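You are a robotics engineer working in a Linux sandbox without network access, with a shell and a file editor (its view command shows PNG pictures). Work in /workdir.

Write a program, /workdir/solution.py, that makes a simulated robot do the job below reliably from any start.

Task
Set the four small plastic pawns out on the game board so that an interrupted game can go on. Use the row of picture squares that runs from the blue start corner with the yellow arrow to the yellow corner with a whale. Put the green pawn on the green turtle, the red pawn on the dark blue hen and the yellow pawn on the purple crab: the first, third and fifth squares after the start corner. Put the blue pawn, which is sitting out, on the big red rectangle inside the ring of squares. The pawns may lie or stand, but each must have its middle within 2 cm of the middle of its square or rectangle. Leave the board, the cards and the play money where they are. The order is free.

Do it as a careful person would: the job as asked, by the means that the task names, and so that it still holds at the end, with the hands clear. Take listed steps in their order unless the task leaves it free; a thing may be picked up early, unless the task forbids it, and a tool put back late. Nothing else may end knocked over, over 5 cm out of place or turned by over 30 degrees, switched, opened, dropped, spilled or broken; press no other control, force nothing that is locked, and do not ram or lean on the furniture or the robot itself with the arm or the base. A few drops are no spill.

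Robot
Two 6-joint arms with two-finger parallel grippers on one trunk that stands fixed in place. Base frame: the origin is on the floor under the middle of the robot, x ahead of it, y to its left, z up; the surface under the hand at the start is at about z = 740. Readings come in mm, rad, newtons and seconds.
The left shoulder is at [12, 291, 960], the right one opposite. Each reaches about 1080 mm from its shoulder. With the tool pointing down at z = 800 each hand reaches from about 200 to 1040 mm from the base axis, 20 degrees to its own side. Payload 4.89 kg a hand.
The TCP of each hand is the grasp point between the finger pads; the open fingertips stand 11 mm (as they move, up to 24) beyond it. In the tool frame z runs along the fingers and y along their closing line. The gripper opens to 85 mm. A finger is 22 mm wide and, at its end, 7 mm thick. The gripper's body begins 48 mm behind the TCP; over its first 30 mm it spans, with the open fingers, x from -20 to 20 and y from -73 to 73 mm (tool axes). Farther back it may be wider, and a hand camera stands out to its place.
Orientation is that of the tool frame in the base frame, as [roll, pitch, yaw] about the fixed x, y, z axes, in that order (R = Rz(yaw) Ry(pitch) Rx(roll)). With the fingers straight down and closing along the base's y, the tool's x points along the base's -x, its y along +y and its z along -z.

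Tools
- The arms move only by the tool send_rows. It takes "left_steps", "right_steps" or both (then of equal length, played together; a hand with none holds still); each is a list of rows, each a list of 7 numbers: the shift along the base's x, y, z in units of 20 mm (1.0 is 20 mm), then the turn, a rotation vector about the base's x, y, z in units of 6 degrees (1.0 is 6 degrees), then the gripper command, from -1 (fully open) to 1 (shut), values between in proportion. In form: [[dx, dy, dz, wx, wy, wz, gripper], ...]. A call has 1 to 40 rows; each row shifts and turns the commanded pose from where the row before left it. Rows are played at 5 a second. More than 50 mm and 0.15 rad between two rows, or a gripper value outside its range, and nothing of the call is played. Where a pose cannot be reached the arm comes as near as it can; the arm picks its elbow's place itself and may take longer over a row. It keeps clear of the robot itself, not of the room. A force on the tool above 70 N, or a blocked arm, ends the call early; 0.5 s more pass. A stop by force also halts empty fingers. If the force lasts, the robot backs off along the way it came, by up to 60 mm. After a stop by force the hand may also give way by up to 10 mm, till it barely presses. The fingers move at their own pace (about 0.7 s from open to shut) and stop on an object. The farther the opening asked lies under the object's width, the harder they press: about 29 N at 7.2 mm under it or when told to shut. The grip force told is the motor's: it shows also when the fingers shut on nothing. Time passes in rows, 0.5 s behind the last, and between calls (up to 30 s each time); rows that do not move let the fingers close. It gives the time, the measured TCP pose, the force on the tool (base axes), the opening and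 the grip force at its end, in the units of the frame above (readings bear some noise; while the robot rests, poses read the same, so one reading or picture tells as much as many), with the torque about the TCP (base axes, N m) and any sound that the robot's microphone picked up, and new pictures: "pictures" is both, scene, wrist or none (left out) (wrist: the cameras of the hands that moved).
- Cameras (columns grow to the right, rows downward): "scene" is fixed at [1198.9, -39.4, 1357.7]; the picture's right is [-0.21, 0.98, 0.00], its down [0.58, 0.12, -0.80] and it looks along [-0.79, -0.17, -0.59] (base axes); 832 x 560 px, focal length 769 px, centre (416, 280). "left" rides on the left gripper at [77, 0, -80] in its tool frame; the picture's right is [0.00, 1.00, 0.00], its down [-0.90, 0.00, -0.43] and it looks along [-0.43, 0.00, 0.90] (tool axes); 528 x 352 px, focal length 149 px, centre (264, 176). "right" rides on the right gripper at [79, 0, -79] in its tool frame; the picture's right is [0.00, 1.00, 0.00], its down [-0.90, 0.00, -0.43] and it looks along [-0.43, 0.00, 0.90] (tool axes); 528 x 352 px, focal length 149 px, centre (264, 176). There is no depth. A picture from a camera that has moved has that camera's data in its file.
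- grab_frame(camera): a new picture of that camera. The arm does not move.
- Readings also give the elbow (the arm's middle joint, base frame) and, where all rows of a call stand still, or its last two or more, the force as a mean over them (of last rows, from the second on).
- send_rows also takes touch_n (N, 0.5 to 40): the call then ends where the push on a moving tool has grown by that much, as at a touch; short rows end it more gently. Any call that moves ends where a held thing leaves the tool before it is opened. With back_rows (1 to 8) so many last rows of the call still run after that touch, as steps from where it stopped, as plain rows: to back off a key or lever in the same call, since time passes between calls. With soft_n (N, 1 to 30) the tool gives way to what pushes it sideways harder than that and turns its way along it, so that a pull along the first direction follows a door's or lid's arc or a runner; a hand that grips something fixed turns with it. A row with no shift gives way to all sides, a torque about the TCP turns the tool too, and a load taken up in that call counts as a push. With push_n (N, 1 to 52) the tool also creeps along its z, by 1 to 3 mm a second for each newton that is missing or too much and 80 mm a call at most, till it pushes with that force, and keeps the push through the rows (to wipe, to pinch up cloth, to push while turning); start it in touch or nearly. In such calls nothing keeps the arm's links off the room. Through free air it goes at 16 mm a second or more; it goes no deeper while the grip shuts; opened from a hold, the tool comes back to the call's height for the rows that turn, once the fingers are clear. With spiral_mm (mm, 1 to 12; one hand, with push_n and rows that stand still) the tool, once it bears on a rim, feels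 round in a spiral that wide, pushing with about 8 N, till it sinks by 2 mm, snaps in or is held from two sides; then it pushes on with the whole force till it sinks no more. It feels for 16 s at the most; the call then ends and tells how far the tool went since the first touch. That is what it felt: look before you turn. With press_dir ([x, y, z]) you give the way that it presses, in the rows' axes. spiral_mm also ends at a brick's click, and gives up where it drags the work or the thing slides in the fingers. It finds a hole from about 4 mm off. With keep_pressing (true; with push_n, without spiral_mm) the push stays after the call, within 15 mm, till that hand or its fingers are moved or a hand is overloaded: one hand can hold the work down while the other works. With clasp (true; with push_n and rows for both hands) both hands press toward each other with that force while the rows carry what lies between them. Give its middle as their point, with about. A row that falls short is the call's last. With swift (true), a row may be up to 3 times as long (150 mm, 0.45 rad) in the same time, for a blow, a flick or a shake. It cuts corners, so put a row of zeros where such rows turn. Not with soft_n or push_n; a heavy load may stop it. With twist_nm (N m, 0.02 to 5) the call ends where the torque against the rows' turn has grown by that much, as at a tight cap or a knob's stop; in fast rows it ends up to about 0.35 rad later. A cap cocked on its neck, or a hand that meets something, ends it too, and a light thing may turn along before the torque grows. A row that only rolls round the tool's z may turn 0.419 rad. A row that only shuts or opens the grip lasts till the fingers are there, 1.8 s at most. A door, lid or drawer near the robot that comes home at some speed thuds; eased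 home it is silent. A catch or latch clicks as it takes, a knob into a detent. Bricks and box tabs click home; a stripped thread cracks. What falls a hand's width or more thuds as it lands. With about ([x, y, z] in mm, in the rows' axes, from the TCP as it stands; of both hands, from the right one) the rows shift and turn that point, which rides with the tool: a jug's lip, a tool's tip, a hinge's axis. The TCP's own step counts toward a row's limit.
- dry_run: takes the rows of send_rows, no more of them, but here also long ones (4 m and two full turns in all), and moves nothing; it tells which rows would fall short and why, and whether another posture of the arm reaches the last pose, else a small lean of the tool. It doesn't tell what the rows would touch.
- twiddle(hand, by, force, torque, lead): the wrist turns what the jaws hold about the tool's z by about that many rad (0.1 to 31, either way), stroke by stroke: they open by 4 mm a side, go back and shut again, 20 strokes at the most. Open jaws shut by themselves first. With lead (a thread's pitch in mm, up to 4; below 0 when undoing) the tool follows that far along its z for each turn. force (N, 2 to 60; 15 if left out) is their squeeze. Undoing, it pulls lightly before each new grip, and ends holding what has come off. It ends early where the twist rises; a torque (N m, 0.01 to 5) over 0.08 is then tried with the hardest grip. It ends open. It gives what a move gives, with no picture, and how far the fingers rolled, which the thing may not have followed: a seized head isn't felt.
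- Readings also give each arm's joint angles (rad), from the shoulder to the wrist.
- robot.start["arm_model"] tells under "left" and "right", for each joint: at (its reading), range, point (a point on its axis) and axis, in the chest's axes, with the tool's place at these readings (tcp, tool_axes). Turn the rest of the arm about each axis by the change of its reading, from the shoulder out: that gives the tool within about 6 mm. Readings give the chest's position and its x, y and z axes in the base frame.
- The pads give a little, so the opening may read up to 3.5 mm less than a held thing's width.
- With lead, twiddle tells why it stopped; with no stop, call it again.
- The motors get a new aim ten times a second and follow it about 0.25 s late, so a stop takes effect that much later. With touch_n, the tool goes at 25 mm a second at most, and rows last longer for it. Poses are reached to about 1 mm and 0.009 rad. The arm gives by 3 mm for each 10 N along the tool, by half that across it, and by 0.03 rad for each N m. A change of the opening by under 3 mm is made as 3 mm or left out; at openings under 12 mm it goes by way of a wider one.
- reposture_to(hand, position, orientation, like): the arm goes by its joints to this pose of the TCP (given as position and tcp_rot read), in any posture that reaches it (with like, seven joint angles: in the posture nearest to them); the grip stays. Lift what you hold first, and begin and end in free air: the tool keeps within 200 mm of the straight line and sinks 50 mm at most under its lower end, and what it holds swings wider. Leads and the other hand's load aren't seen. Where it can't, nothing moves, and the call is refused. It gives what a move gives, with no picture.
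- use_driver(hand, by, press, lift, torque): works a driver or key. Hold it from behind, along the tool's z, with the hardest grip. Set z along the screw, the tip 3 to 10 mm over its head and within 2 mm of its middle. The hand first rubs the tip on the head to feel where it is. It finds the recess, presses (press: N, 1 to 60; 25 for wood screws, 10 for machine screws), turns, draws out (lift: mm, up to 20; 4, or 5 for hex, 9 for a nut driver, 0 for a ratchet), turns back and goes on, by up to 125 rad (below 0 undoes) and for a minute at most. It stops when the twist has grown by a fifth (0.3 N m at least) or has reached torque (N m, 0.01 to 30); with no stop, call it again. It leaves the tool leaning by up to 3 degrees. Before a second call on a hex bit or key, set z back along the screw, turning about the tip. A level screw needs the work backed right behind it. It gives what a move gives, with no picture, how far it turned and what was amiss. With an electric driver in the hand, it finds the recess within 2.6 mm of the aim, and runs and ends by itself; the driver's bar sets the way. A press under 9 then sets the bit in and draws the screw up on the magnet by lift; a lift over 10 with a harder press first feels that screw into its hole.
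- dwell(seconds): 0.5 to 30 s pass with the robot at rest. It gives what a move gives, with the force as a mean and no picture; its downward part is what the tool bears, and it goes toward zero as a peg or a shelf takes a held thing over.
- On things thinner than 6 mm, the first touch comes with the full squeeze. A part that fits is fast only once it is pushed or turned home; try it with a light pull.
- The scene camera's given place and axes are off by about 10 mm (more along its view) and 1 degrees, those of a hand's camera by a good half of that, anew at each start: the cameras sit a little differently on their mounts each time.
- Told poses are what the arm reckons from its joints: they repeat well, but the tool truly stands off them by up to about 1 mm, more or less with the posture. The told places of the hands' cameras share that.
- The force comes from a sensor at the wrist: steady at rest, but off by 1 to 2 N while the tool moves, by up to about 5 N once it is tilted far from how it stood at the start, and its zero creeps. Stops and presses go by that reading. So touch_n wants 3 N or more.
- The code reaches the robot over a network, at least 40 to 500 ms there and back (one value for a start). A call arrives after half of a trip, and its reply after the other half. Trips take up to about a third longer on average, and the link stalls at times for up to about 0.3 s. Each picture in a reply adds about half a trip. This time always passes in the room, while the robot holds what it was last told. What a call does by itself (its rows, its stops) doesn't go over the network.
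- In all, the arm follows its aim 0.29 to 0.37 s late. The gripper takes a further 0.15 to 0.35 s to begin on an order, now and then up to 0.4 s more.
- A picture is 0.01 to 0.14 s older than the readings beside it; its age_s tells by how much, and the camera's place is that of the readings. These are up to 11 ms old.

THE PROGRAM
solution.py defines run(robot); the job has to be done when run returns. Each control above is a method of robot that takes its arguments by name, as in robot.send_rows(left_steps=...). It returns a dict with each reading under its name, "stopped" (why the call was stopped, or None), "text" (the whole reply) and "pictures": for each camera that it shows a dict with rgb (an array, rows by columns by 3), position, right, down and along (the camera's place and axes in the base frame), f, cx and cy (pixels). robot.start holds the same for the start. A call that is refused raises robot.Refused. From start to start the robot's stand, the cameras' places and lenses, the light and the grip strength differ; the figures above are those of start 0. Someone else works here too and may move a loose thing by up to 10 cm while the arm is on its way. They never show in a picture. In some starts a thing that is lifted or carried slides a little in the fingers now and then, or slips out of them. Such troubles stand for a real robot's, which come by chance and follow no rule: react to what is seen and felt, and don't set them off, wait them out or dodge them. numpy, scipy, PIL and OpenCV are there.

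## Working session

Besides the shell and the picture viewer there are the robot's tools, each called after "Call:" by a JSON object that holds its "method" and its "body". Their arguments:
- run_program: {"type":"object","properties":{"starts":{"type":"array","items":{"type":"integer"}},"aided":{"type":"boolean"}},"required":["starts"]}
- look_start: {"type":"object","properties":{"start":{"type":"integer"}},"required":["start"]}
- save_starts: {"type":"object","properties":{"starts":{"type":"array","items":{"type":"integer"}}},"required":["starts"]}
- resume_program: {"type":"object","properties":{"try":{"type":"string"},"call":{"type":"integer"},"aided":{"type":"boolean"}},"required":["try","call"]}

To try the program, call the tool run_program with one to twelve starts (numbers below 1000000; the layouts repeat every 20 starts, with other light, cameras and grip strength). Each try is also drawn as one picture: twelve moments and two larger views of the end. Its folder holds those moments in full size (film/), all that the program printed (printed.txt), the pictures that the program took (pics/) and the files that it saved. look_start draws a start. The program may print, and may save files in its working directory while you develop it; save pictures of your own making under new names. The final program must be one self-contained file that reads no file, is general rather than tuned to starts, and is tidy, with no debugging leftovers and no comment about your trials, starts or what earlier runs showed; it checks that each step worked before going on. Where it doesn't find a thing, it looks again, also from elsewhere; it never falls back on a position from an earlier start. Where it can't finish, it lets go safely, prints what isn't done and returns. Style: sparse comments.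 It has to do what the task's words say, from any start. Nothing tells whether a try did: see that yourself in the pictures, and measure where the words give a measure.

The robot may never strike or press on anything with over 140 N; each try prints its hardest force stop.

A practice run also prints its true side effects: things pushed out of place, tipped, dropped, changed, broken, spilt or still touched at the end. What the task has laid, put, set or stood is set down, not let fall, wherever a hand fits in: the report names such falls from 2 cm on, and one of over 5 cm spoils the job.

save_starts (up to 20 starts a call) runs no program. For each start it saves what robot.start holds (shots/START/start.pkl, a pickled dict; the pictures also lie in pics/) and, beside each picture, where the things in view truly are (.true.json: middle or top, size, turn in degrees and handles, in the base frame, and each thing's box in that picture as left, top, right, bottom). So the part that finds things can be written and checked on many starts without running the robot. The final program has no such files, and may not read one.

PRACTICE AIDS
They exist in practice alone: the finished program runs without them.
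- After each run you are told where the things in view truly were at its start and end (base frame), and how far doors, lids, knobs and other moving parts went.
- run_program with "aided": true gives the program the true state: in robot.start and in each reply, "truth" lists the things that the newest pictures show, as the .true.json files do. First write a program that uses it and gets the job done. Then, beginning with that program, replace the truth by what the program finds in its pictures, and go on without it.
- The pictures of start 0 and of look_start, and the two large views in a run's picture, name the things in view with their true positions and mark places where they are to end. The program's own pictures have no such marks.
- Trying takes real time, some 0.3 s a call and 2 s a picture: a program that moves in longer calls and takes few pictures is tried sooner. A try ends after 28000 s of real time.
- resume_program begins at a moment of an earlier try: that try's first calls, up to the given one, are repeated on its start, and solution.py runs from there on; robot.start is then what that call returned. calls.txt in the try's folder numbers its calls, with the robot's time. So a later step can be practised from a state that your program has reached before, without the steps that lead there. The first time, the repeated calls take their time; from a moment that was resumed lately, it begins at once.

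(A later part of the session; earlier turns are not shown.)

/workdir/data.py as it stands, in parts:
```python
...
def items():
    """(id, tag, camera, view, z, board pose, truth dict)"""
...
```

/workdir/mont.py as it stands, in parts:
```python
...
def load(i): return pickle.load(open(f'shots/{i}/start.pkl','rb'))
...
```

```bash
cd /workdir; ls; cmp main.py solution.py && echo same; wc solution.py; cat solution.py
```

```text
R.pkl
collect1.py
data.py
det.py
good1.py
items.pkl
lib0.py
m2.py
main.py
mont.py
pics
runs
shots
solution.py
start0
t_b.py
t_cal.py
t_col.py
t_det.py
t_show.py
t_tune.py
v
vis.py
same
  592  3105 25168 solution.py
"""Sets the four pawns out on the game board.

The hand's camera is calibrated on the board's print. Each pawn is then confirmed from straight
above, gripped, carried low, set down by touch and looked at again. Lengths are in mm, angles in rad.
"""
from collections import namedtuple

import cv2
import numpy as np
from scipy.optimize import least_squares
from scipy.spatial.transform import Rotation

HAND, IDLE_HAND = "right", "left"
PARKING = {"right": (380, -400), "left": (380, 480)}
TABLE_Z = 740.0
AREA = np.array([[330, -580], [950, 260]])
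ARM_BASE, ARM_SPAN = np.array([60, -420]), 880

# Board frame: origin in its middle, second axis along the row from the start corner to the whale.
BOARD_HALF = np.array([160.0, 200.0])
INKS = {"w": (170, 172, 185), "b": (55, 100, 175), "o": (170, 105, 45), "r": (160, 50, 55),
        "n": (60, 80, 160), "y": (165, 155, 50), "g": (80, 125, 70), "v": (70, 65, 160),
        "t": (140, 128, 110)}
# Sides of the ring: axis, borders of the squares, and (from, to, inks) of pictures and name bands.
RING = [
    (1, (-200, -146, -105, -66, -24, 18, 61, 104, 146, 200),
     ((-160, -101, "nwwwwwwry"), (-101, -82, "nobobboro"))),
    (1, (-200, -146, -104, -63, -21, 20, 61, 103, 146, 200),
     ((99, 160, "gwwwwwwrv"), (80, 99, "bbobooorb"))),
    (0, (-82, -41, -1, 40, 80), ((-200, -135, "wwwr"), (-135, -117, "bbor"))),
    (0, (-82, -41, -1, 40, 80), ((131, 200, "wwww"), (112, 131, "bobo"))),
]
RED_FIELD = ((-59, 35), (-106, -42))
# Crab, hen, turtle and red field; in this order no pawn is carried over one that is set.
GOALS = {"yellow": (-126, 39.5), "red": (-126, -45), "green": (-126, -125.5), "blue": (-12, -74)}
TOLERANCE = 10

# Pawn colours as (log R/G, log B/G), and how much another hue counts against them.
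PAWN_HUES = {"yellow": ((-0.10, -1.7), 2.5), "red": ((1.35, -0.14), 1.2),
             "green": ((-1.15, -0.95), 0.6), "blue": ((-0.07, 1.25), 0.8)}
PAWN_AXIS_Z = 5.3
MAYBE, SURE = 0.70, 0.86

# Heights over the table: of the TCP to look, of the fingertips to hover and carry.
CLOSE, MIDDLE, HIGH, PARKED = 75, 120, 160, 270
HOVER, CARRY = 26, 21
# Calibration views: shift from the middle of the board, height, yaw.
SURVEY = (((0, -70), 140, -1.2), ((20, 0), 160, 0.0), ((0, 20), 110, 1.2), ((-20, -100), 100, 0.0))

Pawn = namedtuple("Pawn", "score xy heading")
# Closing line from the pawn's axis, shift toward its foot, opening to come down with, held width.
Grip = namedtuple("Grip", "angle shift opening width")
GRIPS = (Grip(0.0, 0, 44, 27), Grip(np.pi / 2, 5, 32, 13))


class Setback(Exception):
    """A step did not work."""


def direction(angle):
    return np.array([np.cos(angle), np.sin(angle)])


def distance(a, b):
    return np.linalg.norm(np.subtract(a, b), axis=-1)


def at_height(xy, z):
    xy = np.asarray(xy, float)
    return np.concatenate([xy, np.full(xy.shape[:-1] + (1,), float(z))], -1)


def to_base(pose, points):
    """Base xy of points given in the frame at pose (x, y, angle)."""
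    c, s = direction(pose[2])
    return np.asarray(points, float) @ np.array([[c, s], [-s, c]]) + pose[:2]


def grid(half, step):
    a, b = (np.arange(-h + step / 2, h, step) for h in np.broadcast_to(half, 2))
    return np.stack(np.meshgrid(a, b, indexing="ij"), -1)


def in_area(xy):
    return np.all((xy > AREA[0]) & (xy < AREA[1]), axis=-1)


def reachable(xy):
    """The nearest place to xy that the hand may go to."""
    offset = np.clip(xy, *AREA) - ARM_BASE
    return ARM_BASE + offset * min(1, ARM_SPAN / np.linalg.norm(offset))


class View:
    """A picture whose camera pose is corrected by a mount error (shift, rotation vector)."""

    def __init__(self, picture, mount):
        axes = np.column_stack([picture[k] for k in ("right", "down", "along")])
        self.rgb = picture["rgb"]
        self.origin = picture["position"] + axes @ mount[:3]
        self.axes = axes @ Rotation.from_rotvec(mount[3:]).as_matrix()
        self.f = picture["f"]
        self.centre = np.array([picture["cx"], picture["cy"]]) - 0.5

    def pixels(self, xy, z):
        local = (at_height(xy, z) - self.origin) @ self.axes
        return self.centre + self.f * local[..., :2] / np.maximum(local[..., 2:], 1.0)

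    def on_plane(self, pixels, z):
        rays = at_height((pixels - self.centre) / self.f, 1) @ self.axes.T
        return (self.origin + rays * (z - self.origin[2]) / rays[..., 2:])[..., :2]

    def sample(self, image, xy, z):
        return cv2.remap(image, self.pixels(xy, z).astype(np.float32), None, cv2.INTER_LINEAR)


# ---- The board


def tints(rgb):
    """Red-green and yellow-blue contrast, little changed by brightness."""
    rgb = rgb.astype(np.float32)
    r, g, b = np.moveaxis(rgb / (rgb.sum(-1, keepdims=True) + 30), -1, 0)
    return np.stack([r - g, (r + g) / 2 - b], -1)


def draw_board():
    """Tints of the board's coloured fields, one pixel to the mm."""
    cells = grid(BOARD_HALF, 1)
    image = np.full(cells.shape[:2] + (3,), INKS["t"], np.uint8)

    def within(axis, low, high):
        return (cells[..., axis] > low) & (cells[..., axis] < high)

    for axis, borders, strips in RING:
        for low, high, inks in strips:
            for begin, end, ink in zip(borders, borders[1:], inks):
                image[within(axis, begin, end) & within(1 - axis, low, high)] = INKS[ink]
    image[within(0, *RED_FIELD[0]) & within(1, *RED_FIELD[1])] = INKS["r"]
    return cv2.GaussianBlur(tints(image), (0, 0), 1.0)


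BOARD = draw_board()


def rough_board(view, z):
    """Score and pose of the board's best match, at any place and angle."""
    step = 5
    model = cv2.resize(BOARD, None, fx=1 / step, fy=1 / step, interpolation=cv2.INTER_AREA)
    image = cv2.GaussianBlur(tints(view.rgb), (0, 0), 1.0)
    cells = grid(650, step)
    matches = []
    for angle in np.radians(np.arange(-180, 180, 4)):
        xy = to_base(np.append(AREA.mean(0), angle), cells)
        scores = cv2.matchTemplate(view.sample(image, xy, z), model, cv2.TM_CCOEFF_NORMED)
        _, score, _, (j, i) = cv2.minMaxLoc(scores)
        middle = (xy[i, j] + xy[i + model.shape[0] - 1, j + model.shape[1] - 1]) / 2
        matches.append((score, np.append(middle, angle)))
    return max(matches, key=lambda match: match[0])


def peak_offset(before, peak, after):
    return 0.5 * (before - after) / min(before - 2 * peak + after, -1e-6)


def board_marks(view, pose, z, slack):
    """Points of the board and their pixels, sought within slack of where pose puts them."""
    size, stride = 56, 24
    seen = view.sample(tints(view.rgb), to_base(pose, grid(BOARD_HALF + slack, 1)), z)
    points, shifts = [], []
    for i in range(0, BOARD.shape[0] - size + 1, stride):
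        for j in range(0, BOARD.shape[1] - size + 1, stride):
            patch = BOARD[i:i + size, j:j + size]
            if min(np.abs(np.diff(patch, axis=axis)).sum() for axis in (0, 1)) < 10:
                continue
            area = seen[i:i + size + 2 * slack, j:j + size + 2 * slack]
            scores = cv2.matchTemplate(area, patch, cv2.TM_CCOEFF_NORMED)
            _, score, _, (v, u) = cv2.minMaxLoc(scores)
            if score > 0.75 and 0 < u < 2 * slack and 0 < v < 2 * slack:
                points.append(np.array([i, j]) + size / 2 - BOARD_HALF)
                shifts.append((u + peak_offset(*scores[u - 1:u + 2, v]) - slack,
                               v + peak_offset(*scores[u, v - 1:v + 2]) - slack))
    points, shifts = np.reshape(points, (-1, 2)), np.reshape(shifts, (-1, 2))
    return points, view.pixels(to_base(pose, points + shifts), z)


def calibrate(shots, pose, z):
    """The board's pose and the cameras' mount errors, from (camera, picture) pairs."""
    spread = np.array([[6] * 3 + [0.012] * 3, [12] * 3 + [0.02] * 3])

    def unpack(x):
        return x[:3], dict(zip((HAND, "scene"), x[3:].reshape(2, 6) * spread))

    def misfit(x, marks):
        board, mounts = unpack(x)
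        errors = [View(picture, mounts[camera]).on_plane(pixels, z) - to_base(board, points)
                  for (camera, picture), (points, pixels) in zip(shots, marks)]
        return np.concatenate([np.vstack(errors).ravel(), x[3:]])

    x = np.concatenate([pose, np.zeros(12)])
    for slack in (40, 8):
        pose, mounts = unpack(x)
        marks = [board_marks(View(picture, mounts[camera]), pose, z, slack) for camera, picture in shots]
        if sum(camera == HAND and len(m[0]) >= 20 for (camera, _), m in zip(shots, marks)) < 3:
            raise Setback("too little of the board was seen")
        fit = least_squares(misfit, x, args=(marks,), loss="soft_l1", f_scale=0.7, x_scale="jac")
        x = fit.x
    if np.median(np.abs(fit.fun)) > 1.5:
        raise Setback("the views of the board disagree")
    return unpack(x)


def board_is_at(view, pose, z):
    points, pixels = board_marks(view, pose, z, 8)
    return np.sum(distance(view.on_plane(pixels, z), to_base(pose, points)) < 5) >= 16


# ---- The pawns


def likeness(rgb, colour):
    """Per pixel: 0 for grey or another hue, 1 for the pawn's full colour."""
    hue, strictness = PAWN_HUES[colour]
    u, v = np.float32(np.divide(hue, np.dot(hue, hue)))
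    r, g, b = np.moveaxis(np.log(cv2.GaussianBlur(rgb.astype(np.float32), (0, 0), 0.5) + 6), -1, 0)
    along, across = (r - g) * u + (b - g) * v, (r - g) * v - (b - g) * u
    return np.clip(along - strictness * np.abs(across), 0, 1)


def lathe(sections):
    """Surface points of a body turned about x, from (x, radius) pairs."""
    angles = np.linspace(0, 2 * np.pi, 16, endpoint=False)
    return np.array([(x, *(radius * direction(a))) for x, radius in sections for a in angles])


# Cone and head, a little under size because edge pixels lose their colour.
PAWN_PARTS = (lathe([(-12.3, 5.8), (5.5, 1.7)]),
              lathe([(9 + 3.5 * np.cos(a), 3.5 * np.sin(a)) for a in np.linspace(0, np.pi, 9)]))


def outline(heading, sight, step, size):
    """A lying pawn as seen along sight, drawn on the level plane through its middle."""
    lying = Rotation.from_euler("yz", [0.1, heading]).as_matrix()
    image = np.zeros((size, size), np.uint8)
    for part in PAWN_PARTS:
        points = part @ lying.T
        flat = points[:, :2] - points[:, 2:] * sight[:2] / sight[2]
        corners = np.round((flat[:, ::-1] / step + (size - 1) / 2) * 16).astype(np.int32)
        cv2.fillConvexPoly(image, cv2.convexHull(corners), 1, cv2.LINE_8, 4)
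    return image.astype(np.float32)


def fit_pawn(view, like, xy, z):
    """The outline that best fits the likeness near xy; pale colour lowers its score."""
    step, size = 0.7, 67
    sight = at_height(xy, z) - view.origin
    blur = 0.8 * np.linalg.norm(sight) / view.f / step
    cells = xy + grid((size + 26) * step / 2, step)
    seen = view.sample(like, cells, z)

    def match(heading):
        shape = outline(heading, sight, step, size)
        zone = (cv2.GaussianBlur(shape, (0, 0), 4.5 / step) > 0.06).astype(np.float32)
        zone /= zone.sum()
        model = np.clip((cv2.GaussianBlur(shape, (0, 0), blur) - 0.3) / 0.7, 0, 1)
        share = (model * zone).sum()
        spread = np.sqrt(((model - share) ** 2 * zone).sum()) + 1e-6
        mean = cv2.matchTemplate(seen, zone, cv2.TM_CCORR)
        variance = cv2.matchTemplate(seen * seen, zone, cv2.TM_CCORR) - mean ** 2
        common = cv2.matchTemplate(seen, (model - share) * zone / spread, cv2.TM_CCORR)
        inside = mean + common / spread * (1 - share)
        scores = common / np.sqrt(np.maximum(variance, 0) + 1e-3) - 0.5 * np.maximum(0.65 - inside, 0)
        _, score, _, (j, i) = cv2.minMaxLoc(scores)
        return Pawn(score, cells[i + size // 2, j + size // 2], heading)

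    def best(headings):
        return max(map(match, headings), key=lambda pawn: pawn.score)

    rough = best(np.radians(np.arange(0, 360, 20)))
    return best(rough.heading + np.radians(np.arange(-12, 13, 3)))


def find_pawns(view, colour, near, radius, table_z):
    """What may be the pawn of this colour within radius of near, the likeliest first."""
    z = table_z + PAWN_AXIS_Z
    like = likeness(view.rgb, colour)
    cells = near + grid(radius + 30, 2)
    flat = view.sample(like, cells, z)
    blobs = cv2.GaussianBlur(flat, (0, 0), 2.2) - cv2.GaussianBlur(flat, (0, 0), 6)
    peaks = (blobs == cv2.dilate(blobs, np.ones((11, 11)))) & (blobs > 0.02)
    peaks &= (distance(cells, near) < radius) & in_area(cells)
    spots = cells[peaks][np.argsort(-blobs[peaks])[:24]]
    pawns = [fit_pawn(view, like, xy, z) for xy in spots]
    return sorted((pawn for pawn in pawns if pawn.score > MAYBE), key=lambda pawn: -pawn.score)


# ---- Moving


def tip_reach(opening):
    """How far the fingertips stand beyond the TCP."""
    return np.interp(opening, (15, 30, 45, 85), (23.6, 23.1, 21.2, 10.5))


class Arm:
    """Moves one hand with its fingers down. At yaw 0 they close along y and the camera is behind."""

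    DOWN = Rotation.from_euler("y", np.pi)

    def __init__(self, robot, side):
        self.robot, self.side = robot, side
        self.opening = 85.0
        self.read(robot.start)

    def read(self, reply):
        self.position = np.array(reply[self.side + "_position"], float)
        self.rotation = Rotation.from_euler("xyz", reply[self.side + "_tcp_rot"])
        x, y, _ = self.rotation.apply([-1, 0, 0])
        self.yaw = np.arctan2(y, x)
        self.gap = reply[self.side + "_finger_gap"]

    def row(self, shift=(0, 0, 0), turn=(0, 0, 0)):
        values = (*np.divide(shift, 20), *np.degrees(turn) / 6, 1 - 2 * self.opening / 85)
        return [float(value) for value in values]

    def send(self, rows, **options):
        reply = self.robot.send_rows(**{self.side + "_steps": rows}, **options)
        self.read(reply)
        return reply["stopped"]

    def rows_to(self, target, yaw, step):
        lean = (self.rotation * (Rotation.from_euler("z", self.yaw) * self.DOWN).inv()).as_rotvec()
        swing = abs(yaw - self.yaw) + np.linalg.norm(lean)
        count = int(np.clip(np.ceil(max(distance(target, self.position) / step, swing / 0.14)), 1, 38))
        path = [Rotation.from_rotvec(lean * (1 - s))
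                * Rotation.from_euler("z", self.yaw + s * (yaw - self.yaw)) * self.DOWN
                for s in np.linspace(0, 1, count + 1)]
        return [self.row((target - self.position) / count, (after * before.inv()).as_rotvec())
                for before, after in zip(path, path[1:])]

    def move(self, xy, z, yaw=None, step=40):
        target = at_height(xy, z)
        stopped = self.send(self.rows_to(target, self.yaw if yaw is None else yaw, step) + [self.row()])
        if stopped or distance(self.position, target) > 5:
            raise Setback(stopped or "the hand fell short of its aim")

    def rise(self, z):
        if self.position[2] < z - 5:
            self.move(self.position[:2], z, step=15)

    def set_opening(self, opening):
        self.opening = float(np.clip(opening, 0, 85))
        self.send([self.row()])

    def touch_down(self, xy, surface_z, back, slack=6):
        """Lowers the fingertips until they touch, then backs off.

        Gives the height of the touch, or None if it did not come within slack of surface_z.
        """
        reach = tip_reach(self.gap)
        for force in (3.5, 6):
            rows = self.rows_to(at_height(xy, surface_z + reach - slack - 5), self.yaw, 3)
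            self.send(rows + [self.row((0, 0, back))], touch_n=force, back_rows=1)
            height = self.position[2] - back - reach
            if height < surface_z + slack:
                return height if height > surface_z - slack else None
        return None


# ---- The job


class Job:
    def __init__(self, robot):
        self.robot = robot
        self.arm = Arm(robot, HAND)
        self.mounts = {camera: np.zeros(6) for camera in (HAND, "scene")}
        self.board, self.z = None, TABLE_Z
        self.places = {}
        self.done = set()
        self.holding = False

    def picture(self, camera):
        return self.robot.grab_frame(camera=camera)["pictures"][camera]

    def view(self, camera=HAND):
        return View(self.picture(camera), self.mounts[camera])

    def fly(self, xy, height, yaw=0.0):
        self.arm.rise(self.z + CLOSE)
        self.arm.opening = 85.0
        self.arm.move(reachable(xy), self.z + height, yaw)

    def look_at(self, xy, height, yaw=0.0, lead=55):
        """A hand view with the TCP lead past xy; at 79 the camera is right above it."""
        self.fly(xy + lead * direction(yaw), height, yaw)
        return self.view()

    def sweep(self, first, spacing):
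        """Spots to look at that cover the area, the nearest to first leading."""
        spots = (AREA.mean(0) + grid((AREA[1] - AREA[0]) / 2 - 20, spacing)).reshape(-1, 2)
        return spots[np.argsort(distance(spots, first))]

    def board_views(self):
        yield self.view("scene")
        for spot in self.sweep(self.arm.position[:2], 330):
            yield self.look_at(spot, HIGH + 60)

    def feel_height(self, xy):
        self.arm.opening = 30.0
        self.arm.move(reachable(xy), self.z + CLOSE, 0.0)
        height = self.arm.touch_down(reachable(xy), self.z, 10, slack=30)
        if height is None:
            raise Setback("the board was not felt")
        self.z = height

    def survey(self):
        """Finds the board, feels its height and calibrates both cameras on it."""
        for view in self.board_views():
            score, pose = rough_board(view, self.z)
            if score < 0.55 or not in_area(pose[:2]):
                continue
            shots = [("scene", self.picture("scene"))]
            try:
                for shift, height, yaw in SURVEY:
                    self.fly(pose[:2] + shift, height, yaw)
                    shots.append((HAND, self.picture(HAND)))
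                if self.board is None:
                    self.feel_height(to_base(pose, (-45, 40)))
                self.board, self.mounts = calibrate(shots, pose, self.z)
                return View(shots[0][1], self.mounts["scene"])
            except Setback as setback:
                print(f"Looking for the board again: {setback}")
        raise Setback("the board was not found")

    def check_board(self, view):
        """Surveys anew unless this view or the scene camera shows the board where it was."""
        if not any(board_is_at(look(), self.board, self.z)
                   for look in (lambda: view, lambda: self.view("scene"))):
            self.survey()

    def inspect(self, colour, xy):
        """The best match for the pawn at xy from close above, from a second side if in doubt."""
        best = None
        for yaw, lead in ((0.0, 55), (0.9, 15)):
            view = self.look_at(xy, CLOSE, yaw, lead)
            pawns = find_pawns(view, colour, xy, 40, self.z)
            if not pawns:
                break
            if best is None or pawns[0].score > best[0].score:
                best, xy = (pawns[0], view), pawns[0].xy
            if best[0].score >= SURE:
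                break
        return best

    def spot(self, view, colour):
        """Likely places of the pawn on and round the board."""
        return [pawn.xy for pawn in find_pawns(view, colour, self.board[:2], 520, self.z)]

    def guesses(self, colour):
        """Places where the pawn may be: where it last was, round there, then ever farther."""
        last = self.places.get(colour)
        if last is None:
            last = self.board[:2]
        else:
            yield last
            for yaw in (0.0, -0.9):
                view = self.look_at(last, MIDDLE, yaw, -10)
                yield from (pawn.xy for pawn in find_pawns(view, colour, last, 140, self.z)[:2])
        self.fly(PARKING[HAND], PARKED)
        yield from self.spot(self.view("scene"), colour)[:3]
        for spot in self.sweep(last, 200):
            view = self.look_at(spot, MIDDLE, 0.0, 0)
            yield from (pawn.xy for pawn in find_pawns(view, colour, spot, 160, self.z)[:2])

    def locate(self, colour, misses):
        """The pawn and the view that shows it; skips places where three grips have failed."""
        tried, doubtful = [], []
        for guess in self.guesses(colour):
            if any(distance(guess, xy) < 12 for xy in tried[1:]):
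                continue
            tried.append(guess)
            found = self.inspect(colour, guess)
            if found is None or sum(distance(found[0].xy, xy) < 5 for xy in misses) >= 3:
                continue
            if found[0].score >= SURE:
                return found
            doubtful.append(found)
        if not doubtful:
            raise Setback("it was not found")
        return max(doubtful, key=lambda found: found[0].score)

    def choose_grip(self, colour, pawn, failures):
        """End to end if the other pawns leave room, else across the foot; in turn after failures."""
        others = [xy for other, xy in self.places.items() if other != colour]

        def room(grip):
            finger = (grip.opening / 2 + 4) * direction(pawn.heading + grip.angle)
            return min([30] + [distance(pawn.xy + side * finger, xy) for xy in others for side in (1, -1)])

        return sorted(GRIPS, key=room, reverse=True)[failures % len(GRIPS)]

    def pick(self, colour, pawn, grip, look_again):
        arm = self.arm
        xy = pawn.xy - grip.shift * direction(pawn.heading)
        yaw = (pawn.heading + grip.angle) % np.pi - np.pi / 2
        arm.opening = grip.opening
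        arm.move(xy, self.z + CLOSE, yaw)
        arm.move(xy, self.z + HOVER + tip_reach(grip.opening), yaw, step=15)
        if look_again and not any(distance(seen.xy, pawn.xy) < 5
                                  for seen in find_pawns(self.view(), colour, pawn.xy, 20, self.z)):
            raise Setback("it is no longer under the hand")
        if arm.touch_down(xy, self.z, tip_reach(grip.width) - tip_reach(grip.opening) + 0.8) is None:
            raise Setback("the fingers did not get down to the table")
        arm.set_opening(grip.width - 9)
        self.holding = True
        self.check_hold(grip)

    def check_hold(self, grip):
        if abs(self.arm.gap - grip.width) > 4:
            raise Setback(f"the fingers are {self.arm.gap:.1f} mm apart, not {grip.width}")

    def carry(self, colour, pawn, grip, goal):
        arm = self.arm
        offset = arm.position[:2] - pawn.xy
        z = arm.position[2] + CARRY
        try:
            arm.move(arm.position[:2], z, step=7)
            self.check_hold(grip)
            arm.move(goal + offset, z, step=20)
            self.check_hold(grip)
        finally:
            self.places[colour] = arm.position[:2] - offset

    def let_go(self):
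        """Sets down what the hand may hold, opens a little and rises."""
        arm = self.arm
        if self.holding and arm.gap > arm.opening + 2:
            arm.touch_down(arm.position[:2], self.z, 0.8)
            arm.set_opening(arm.gap + 10)
        self.holding = False
        arm.rise(self.z + CLOSE)

    def set_out(self, colour):
        """Works on one pawn until it is seen on its goal; true if it was there from the first."""
        self.done.discard(colour)
        misses = []
        for attempt in range(10):
            pawn, view = self.locate(colour, misses)
            self.places[colour] = pawn.xy
            self.check_board(view)
            goal = to_base(self.board, GOALS[colour])
            if distance(pawn.xy, goal) < TOLERANCE:
                self.done.add(colour)
                print(f"{colour} pawn: {distance(pawn.xy, goal):.1f} mm from the middle of its place")
                return attempt == 0
            failures = sum(distance(pawn.xy, xy) < 5 for xy in misses)
            grip = self.choose_grip(colour, pawn, failures)
            try:
                self.pick(colour, pawn, grip, look_again=failures == 0)
                self.carry(colour, pawn, grip, goal)
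            except Setback as setback:
                print(f"{colour} pawn, trying again: {setback}")
                misses.append(pawn.xy)
            self.let_go()
        raise Setback("it did not get to its place")

    def work(self):
        Arm(self.robot, IDLE_HAND).move(PARKING[IDLE_HAND], self.z + PARKED, 0.0)
        overview = self.survey()
        self.places = {colour: xy for colour in GOALS for xy in self.spot(overview, colour)[:1]}
        for _ in range(4):
            untouched = 0
            for colour in GOALS:
                try:
                    untouched += self.set_out(colour)
                except Setback as setback:
                    print(f"{colour} pawn, left for now: {setback}")
                    self.let_go()
            if untouched == len(GOALS):
                return


def run(robot):
    job = Job(robot)
    for step in (job.work, job.let_go, lambda: job.arm.rise(job.z + HIGH)):
        try:
            step()
        except (Setback, robot.Refused) as problem:
            print(f"Stopped: {problem}")
    missing = [colour for colour in GOALS if colour not in job.done]
    print(f"Not done: the {', '.join(missing)} pawn(s)." if missing else "All four pawns are in place.")
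```

```bash
cd /workdir; ls runs; for s in 22 24 28; do echo == $s; cat runs/007_start$s/printed.txt; done; echo; cat runs/006_start19/printed.txt; cat runs/007_start22/calls.txt | cut -c1-200
```

```text
002_start0
003_start1
003_start2
003_start3
003_start4
004_start0
004_start3
005_start0
006_start0
006_start19
006_start6
007_start21
007_start22
007_start24
007_start25
007_start27
007_start28
007_start29
007_start30
== 22
yellow pawn: 0.4 mm from the middle of its place
red pawn: 1.6 mm from the middle of its place
green pawn: 0.6 mm from the middle of its place
blue pawn: 0.5 mm from the middle of its place
yellow pawn: 1.6 mm from the middle of its place
red pawn: 1.5 mm from the middle of its place
green pawn: 9.4 mm from the middle of its place
blue pawn: 0.6 mm from the middle of its place
All four pawns are in place.
== 24
yellow pawn, trying again: it is no longer under the hand
yellow pawn: 1.7 mm from the middle of its place
red pawn: 1.5 mm from the middle of its place
green pawn: 1.7 mm from the middle of its place
blue pawn: 1.5 mm from the middle of its place
yellow pawn: 1.5 mm from the middle of its place
red pawn: 1.8 mm from the middle of its place
green pawn: 1.3 mm from the middle of its place
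blue pawn: 1.6 mm from the middle of its place
All four pawns are in place.
== 28
yellow pawn: 1.1 mm from the middle of its place
red pawn: 1.3 mm from the middle of its place
green pawn: 0.4 mm from the middle of its place
blue pawn: 1.6 mm from the middle of its place
yellow pawn: 1.5 mm from the middle of its place
red pawn: 1.2 mm from the middle of its place
green pawn: 1.1 mm from the middle of its place
blue pawn: 1.5 mm from the middle of its place
All four pawns are in place.

yellow pawn: 2.6 mm from the middle of its place
red pawn: 0.8 mm from the middle of its place
green pawn: 0.7 mm from the middle of its place
blue pawn: 0.8 mm from the middle of its place
yellow pawn: 1.7 mm from the middle of its place
red pawn: 0.8 mm from the middle of its place
green pawn: 0.5 mm from the middle of its place
blue pawn: 0.7 mm from the middle of its place
All four pawns are in place.
1 3.8 s send_rows
2 4.0 s grab_frame
3 5.0 s grab_frame
4 8.2 s send_rows
5 8.4 s grab_frame
6 11.4 s send_rows
7 11.6 s grab_frame
8 14.6 s send_rows
9 14.8 s grab_frame
10 17.8 s send_rows
11 18.0 s grab_frame
12 19.9 s send_rows
13 25.5 s send_rows
14 33.6 s send_rows
15 36.8 s send_rows
16 37.0 s grab_frame
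17 37.5 s grab_frame
18 39.2 s send_rows
19 40.6 s send_rows
20 40.9 s grab_frame
21 44.9 s send_rows
22 47.1 s send_rows
23 48.8 s send_rows
24 54.0 s send_rows
25 57.5 s send_rows
26 59.0 s send_rows
27 60.8 s send_rows
28 62.9 s send_rows
29 63.1 s grab_frame
30 66.1 s send_rows
31 66.3 s grab_frame
32 68.6 s send_rows
33 70.1 s send_rows
34 70.3 s grab_frame
35 74.3 s send_rows
36 76.4 s send_rows
37 78.1 s send_rows
38 81.5 s send_rows
39 84.9 s send_rows
40 86.3 s send_rows
41 88.2 s send_rows
42 90.2 s send_rows
43 90.5 s grab_frame
44 93.8 s send_rows
45 94.0 s grab_frame
46 94.5 s grab_frame
47 96.2 s send_rows
48 97.6 s send_rows
49 97.8 s grab_frame
50 101.8 s send_rows
51 104.1 s send_rows
52 105.8 s send_rows
53 110.2 s send_rows
54 113.6 s send_rows
55 115.1 s send_rows
56 117.0 s send_rows
57 119.0 s send_rows
58 119.2 s grab_frame
59 121.8 s send_rows
60 122.0 s grab_frame
61 124.3 s send_rows
62 125.8 s send_rows
63 126.0 s grab_frame
64 130.1 s send_rows
65 132.1 s send_rows
66 133.8 s send_rows
67 137.2 s send_rows
68 140.6 s send_rows
69 142.4 s send_rows
70 144.3 s send_rows
71 146.3 s send_rows
72 146.6 s grab_frame
73 148.9 s send_rows
74 149.1 s grab_frame
75 151.0 s send_rows
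76 151.2 s grab_frame
77 152.9 s send_rows
78 153.1 s grab_frame
79 155.2 s send_rows
80 155.5 s grab_frame
81 158.0 s send_rows
```

```bash
cd /workdir; cat runs/007_start28/calls.txt | cut -c1-160; ls runs/007_start28 runs/007_start28/pics
```

```text
1 3.2 s send_rows
2 3.5 s grab_frame
3 4.7 s grab_frame
4 8.4 s send_rows
5 8.7 s grab_frame
6 11.7 s send_rows
7 12.0 s grab_frame
8 15.0 s send_rows
9 15.3 s grab_frame
10 18.3 s send_rows
11 18.6 s grab_frame
12 21.2 s send_rows
13 26.8 s send_rows
14 35.2 s send_rows
15 38.2 s send_rows
16 38.5 s grab_frame
17 40.1 s send_rows
18 40.4 s grab_frame
19 43.9 s send_rows
20 44.2 s grab_frame
21 47.8 s send_rows
22 48.1 s grab_frame
23 50.8 s send_rows
24 51.1 s grab_frame
25 55.2 s send_rows
26 55.5 s grab_frame
27 60.0 s send_rows
28 60.3 s grab_frame
29 63.0 s send_rows
30 63.3 s grab_frame
31 66.5 s send_rows
32 66.8 s grab_frame
33 70.8 s send_rows
34 71.0 s grab_frame
35 75.2 s send_rows
36 75.5 s grab_frame
37 80.3 s send_rows
38 80.6 s grab_frame
39 85.3 s send_rows
40 85.7 s grab_frame
41 88.9 s send_rows
42 89.2 s grab_frame
43 92.6 s send_rows
44 92.9 s grab_frame
45 95.2 s send_rows
46 95.5 s grab_frame
47 100.6 s send_rows
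48 100.9 s grab_frame
49 105.3 s send_rows
50 105.6 s grab_frame
51 109.1 s send_rows
52 109.4 s grab_frame
53 112.8 s send_rows
54 113.1 s grab_frame
55 116.2 s send_rows
56 116.5 s grab_frame
57 117.5 s grab_frame
58 122.3 s send_rows
59 123.8 s send_rows
60 124.1 s grab_frame
61 128.2 s send_rows
62 130.6 s send_rows
63 132.2 s send_rows
64 138.5 s send_rows
65 141.9 s send_rows
66 143.5 s send_rows
67 145.3 s send_rows
68 148.2 s send_rows
69 148.5 s grab_frame
70 151.4 s send_rows
71 151.7 s grab_frame
72 154.1 s send_rows
73 155.6 s send_rows
74 155.9 s grab_frame
75 160.0 s send_rows
76 162.4 s send_rows
77 164.1 s send_rows
78 167.6 s send_rows
79 171.0 s send_rows
80 172.7 s send_rows
81 174.6 s send_rows
82 176.6 s send_rows
83 176.9 s grab_frame
84 180.4 s send_rows
85 180.7 s grab_frame
86 181.2 s grab_frame
87 183.0 s send_rows
88 184.4 s send_rows
89 184.7 s grab_frame
90 188.9 s send_rows
91 191.0 s send_rows
92 192.7 s send_rows
93 197.2 s send_rows
94 200.6 s send_rows
95 202.1 s send_rows
96 204.0 s send_rows
97 206.0 s send_rows
98 206.3 s grab_frame
99 208.9 s send_rows
100 209.2 s grab_frame
101 211.6 s send_rows
102 213.1 s send_rows
103 213.4 s grab_frame
104 217.4 s send_rows
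105 219.4 s send_rows
106 221.1 s send_rows
107 224.6 s send_rows
108 228.1 s send_rows
109 229.6 s send_rows
110 231.4 s send_rows
111 233.5 s send_rows
112 233.8 s grab_frame
113 236.1 s send_rows
114 236.4 s grab_frame
115 238.4 s send_rows
116 238.7 s grab_frame
117 240.6 s send_rows
118 240.9 s grab_frame
119 243.1 s send_rows
120 243.4 s grab_frame
121 246.0 s send_rows
runs/007_start28:
calls.txt
film
film.png
pics
printed.txt
solution.py

runs/007_start28/pics:
000_left.json
000_left.png
000_right.json
000_right.png
000_scene.json
000_scene.png
002_scene.json
002_scene.png
003_scene.json
003_scene.png
005_right.json
005_right.png
008_right.json
008_right.png
010_right.json
010_right.png
013_right.json
013_right.png
020_right.json
020_right.png
022_right.json
022_right.png
025_right.json
025_right.png
028_right.json
028_right.png
030_right.json
030_right.png
033_scene.json
033_scene.png
035_right.json
035_right.png
038_right.json
038_right.png
040_right.json
040_right.png
043_right.json
043_right.png
045_right.json
045_right.png
048_right.json
048_right.png
051_right.json
051_right.png
053_right.json
053_right.png
056_right.json
056_right.png
058_right.json
058_right.png
061_right.json
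061_right.png
063_right.json
063_right.png
066_right.json
066_right.png
068_right.json
068_right.png
071_right.json
071_right.png
072_scene.json
072_scene.png
076_right.json
076_right.png
088_right.json
088_right.png
090_right.json
090_right.png
093_right.json
093_right.png
104_right.json
104_right.png
107_right.json
107_right.png
108_scene.json
108_scene.png
111_right.json
111_right.png
122_right.json
122_right.png
124_right.json
124_right.png
128_right.json
128_right.png
138_right.json
138_right.png
140_right.json
140_right.png
143_right.json
143_right.png
145_right.json
145_right.png
147_right.json
147_right.png
```

```bash
cd /workdir; cat mont.py; cat > m3.py <<'E'
import sys,cv2,numpy as np
d=sys.argv[1]; names=sys.argv[3:]
ims=[]
for n in names:
    im=cv2.imread(f'{d}/pics/{n}.png'); im=cv2.resize(im,(528,352))
    cv2.putText(im,n,(5,20),0,0.7,(0,255,255),2); ims.append(im)
while len(ims)%3: ims.append(np.zeros_like(ims[0]))
cv2.imwrite(sys.argv[2],np.vstack([np.hstack(ims[i:i+3]) for i in range(0,len(ims),3)]))
E
python m3.py runs/007_start28 v/a.png 003_scene 020_right 022_right 025_right 028_right 030_right 033_scene 035_right 038_right 066_right 068_right 071_right
```

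```text
import pickle,cv2,numpy as np,sys
def load(i): return pickle.load(open(f'shots/{i}/start.pkl','rb'))
ims=[cv2.resize(load(i)['pictures']['scene']['rgb'][...,::-1],(554,373),interpolation=cv2.INTER_AREA) for i in range(8,20)]
for i,im in enumerate(ims): cv2.putText(im,str(8+i),(10,30),0,1,(0,255,255),2)
cv2.imwrite('v/a.png',np.vstack([np.hstack(ims[k:k+3]) for k in range(0,12,3)]))
ims=[load(i)['pictures'][c]['rgb'][...,::-1].copy() for c in ['left','right'] for i in [1,2,3,4,6,7]]
cv2.imwrite('v/b.png',np.vstack([np.hstack(ims[k:k+3]) for k in range(0,12,3)]))
```

View /workdir/v/a.png

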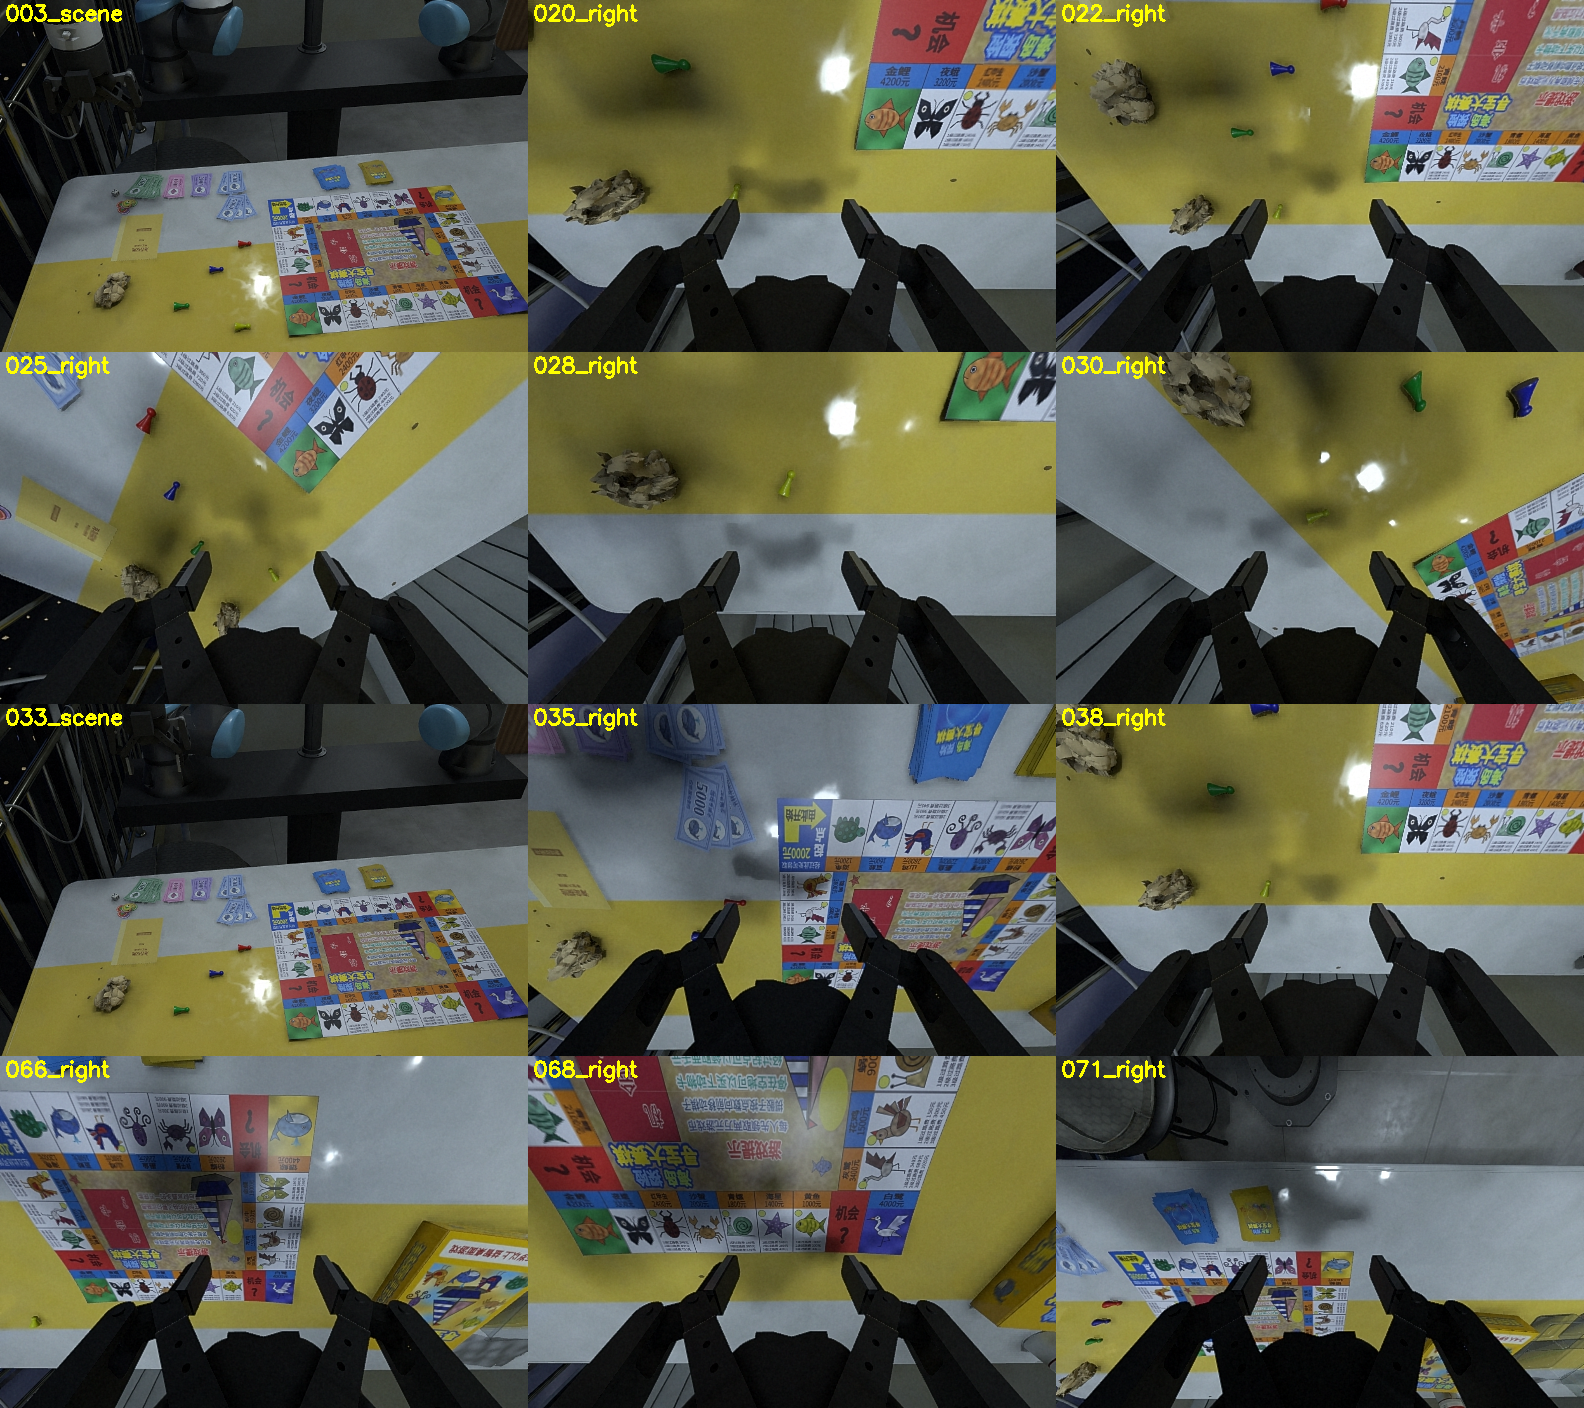

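```bash
cd /workdir; cat runs/007_start28/pics/028_right.json; echo; cat data.py; cat t_det.py | head -60; cat > replay.py <<'E'
import json,glob,os,cv2,numpy as np,pickle
import main as M
def pic(path):
    j=json.load(open(path[:-4]+'.json'))
    return j,cv2.imread(path)[...,::-1].copy()
E
python -c "
import pickle
it=pickle.load(open('items.pkl','rb'));print(type(it),len(it));print({k:type(v) for k,v in it[0].items()} if isinstance(it[0],dict) else [type(x) for x in it[0]])"
```

```text
{"position": [859.9, -337.4, 897.8], "right": [0.0021, 1.0, 0.0042], "down": [0.904, -0.0037, 0.4275], "along": [0.4275, 0.0029, -0.904], "f": 149.2, "cx": 264.0, "cy": 176.0, "age_s": 0.045}
from vis import *
from t_cal import cal
import pickle,glob,json,os
COLS=('green','red','yellow','blue')
def items():
    """(id, tag, camera, view, z, board pose, truth dict)"""
    out=[]
    for f in sorted(glob.glob('runs/00[34]*/log.pkl')):
        log=pickle.load(open(f,'rb')); pose,z,m=cal(log); T={}
        for k,(tag,s) in enumerate(log):
            for t in s['truth']:
                if 'pawn' in t['name']: T[t['name'].split()[0]]=t['centre']+[t['yaw']]
            if tag=='lift': continue
            for c,p in s['pictures'].items():
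                if c in m: out.append((f[9:-8]+f':{k}',tag,c,p,m[c],z,pose,dict(T)))
    for d in sorted(glob.glob('shots/*'),key=lambda d:int(d[6:])):
        s=pickle.load(open(d+'/start.pkl','rb')); T={}
        for c in ('left','right','scene'):
            for t in json.load(open(f'{d}/pics/000_{c}.true.json'))['things']:
                if 'pawn' in t['name']: T[t['name'].split()[0]]=t['centre']+[t['yaw']]
                if t['name']=='red card field': B=np.array(t['top'][:2])+[12,73.5]
        p=s['pictures']['scene']; pose=np.append(B,0); m=np.zeros(6)
        sc,rp=rough_board(View(p,m),741); 
        if sc<.7 or np.abs(rp[:2]-B).max()>30: print(d,'rough',sc,rp,B)
        for slack in (35,8):
            pts,px=board_marks(View(p,m),pose,741,slack)
            sp=np.array([12]*3+[.02]*3)
            m=least_squares(lambda x:np.concatenate([(View(p,x*sp).on_plane(px,741)-place(pose,pts)).ravel(),x]),np.zeros(6),loss='soft_l1',f_scale=.7).x*sp
        out.append((d,'shot','scene',p,m,741,pose,T))
    return out
if __name__=='__main__':
    it=items(); pickle.dump(it,open('items.pkl','wb')); print(len(it))
from det import *
import pickle,time,collections
it=pickle.load(open('items.pkl','rb'))
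R=collections.defaultdict(list); t0=time.time(); n=0
for id,tag,c,p,m,z,pose,T in it:
    v=View(p,m)
    kind='scene' if c=='scene' and tag in('shot','park','end2') else 'close' if c=='right' and tag[:4] in('near','chec') else 'above' if tag[:5]=='above' else 'wide' if c=='right' and tag in('survey','end','end2') else None
    if not kind: continue
    for col,t in T.items():
        if kind in('close','above'): near=v.origin[:2]+[20,0] if kind=='close' else np.array(t[:2]); rad=80
        else: near=np.array([650.,-200]); rad=400
        if kind=='above' and col not in tag: continue
        ps=find_pawns(v,col,near,rad,z); n+=1
        d=[np.linalg.norm(q.xy-t[:2]) for q in ps]
        tr=[(q,e) for q,e in zip(ps,d) if e<10]; fa=[q for q,e in zip(ps,d) if e>25]
        want=kind=='scene' or col in tag
        R[kind].append((id,tag,col,want,tr[0] if tr else None,fa))
print(n,time.time()-t0)
pickle.dump(dict(R),open('R.pkl','wb'))
W=np.full((800,1600,3),255,'u1'); C=dict(green=(0,160,0),red=(0,0,255),yellow=(0,180,200),blue=(255,0,0))
for k,(kind,rs) in enumerate(R.items()):
    cv2.putText(W,kind,(k*400+10,20),0,.7,(0,0,0))
    for g in (.6,.7,.8,.9): cv2.line(W,(k*400,int(1250-g*1200)),(k*400+390,int(1250-g*1200)),(200,200,200)); cv2.putText(W,str(g),(k*400,int(1250-g*1200)),0,.4,(0,0,0))
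    for g in (0,.5,1): cv2.line(W,(int(k*400+g*330),0),(int(k*400+g*330),800),(200,200,200))
    es=[]
    for id,tag,col,want,tr,fa in rs:
        for q in fa: cv2.drawMarker(W,(int(k*400+q.inside*330),int(1250-q.ncc*1200)),C[col],1,5)
        if tr: q=tr[0]; es.append(tr[1]); cv2.circle(W,(int(k*400+q.inside*330),int(1250-q.ncc*1200)),3,C[col],-1)
        elif want: print('miss',kind,id,tag,col)
    print(kind,np.percentile(es,[50,90,100]).round(1))
cv2.imwrite('v/a.png',W)
<class 'list'> 160
[<class 'str'>, <class 'str'>, <class 'str'>, <class 'dict'>, <class 'numpy.ndarray'>, <class 'numpy.float64'>, <class 'numpy.ndarray'>, <class 'dict'>]
```

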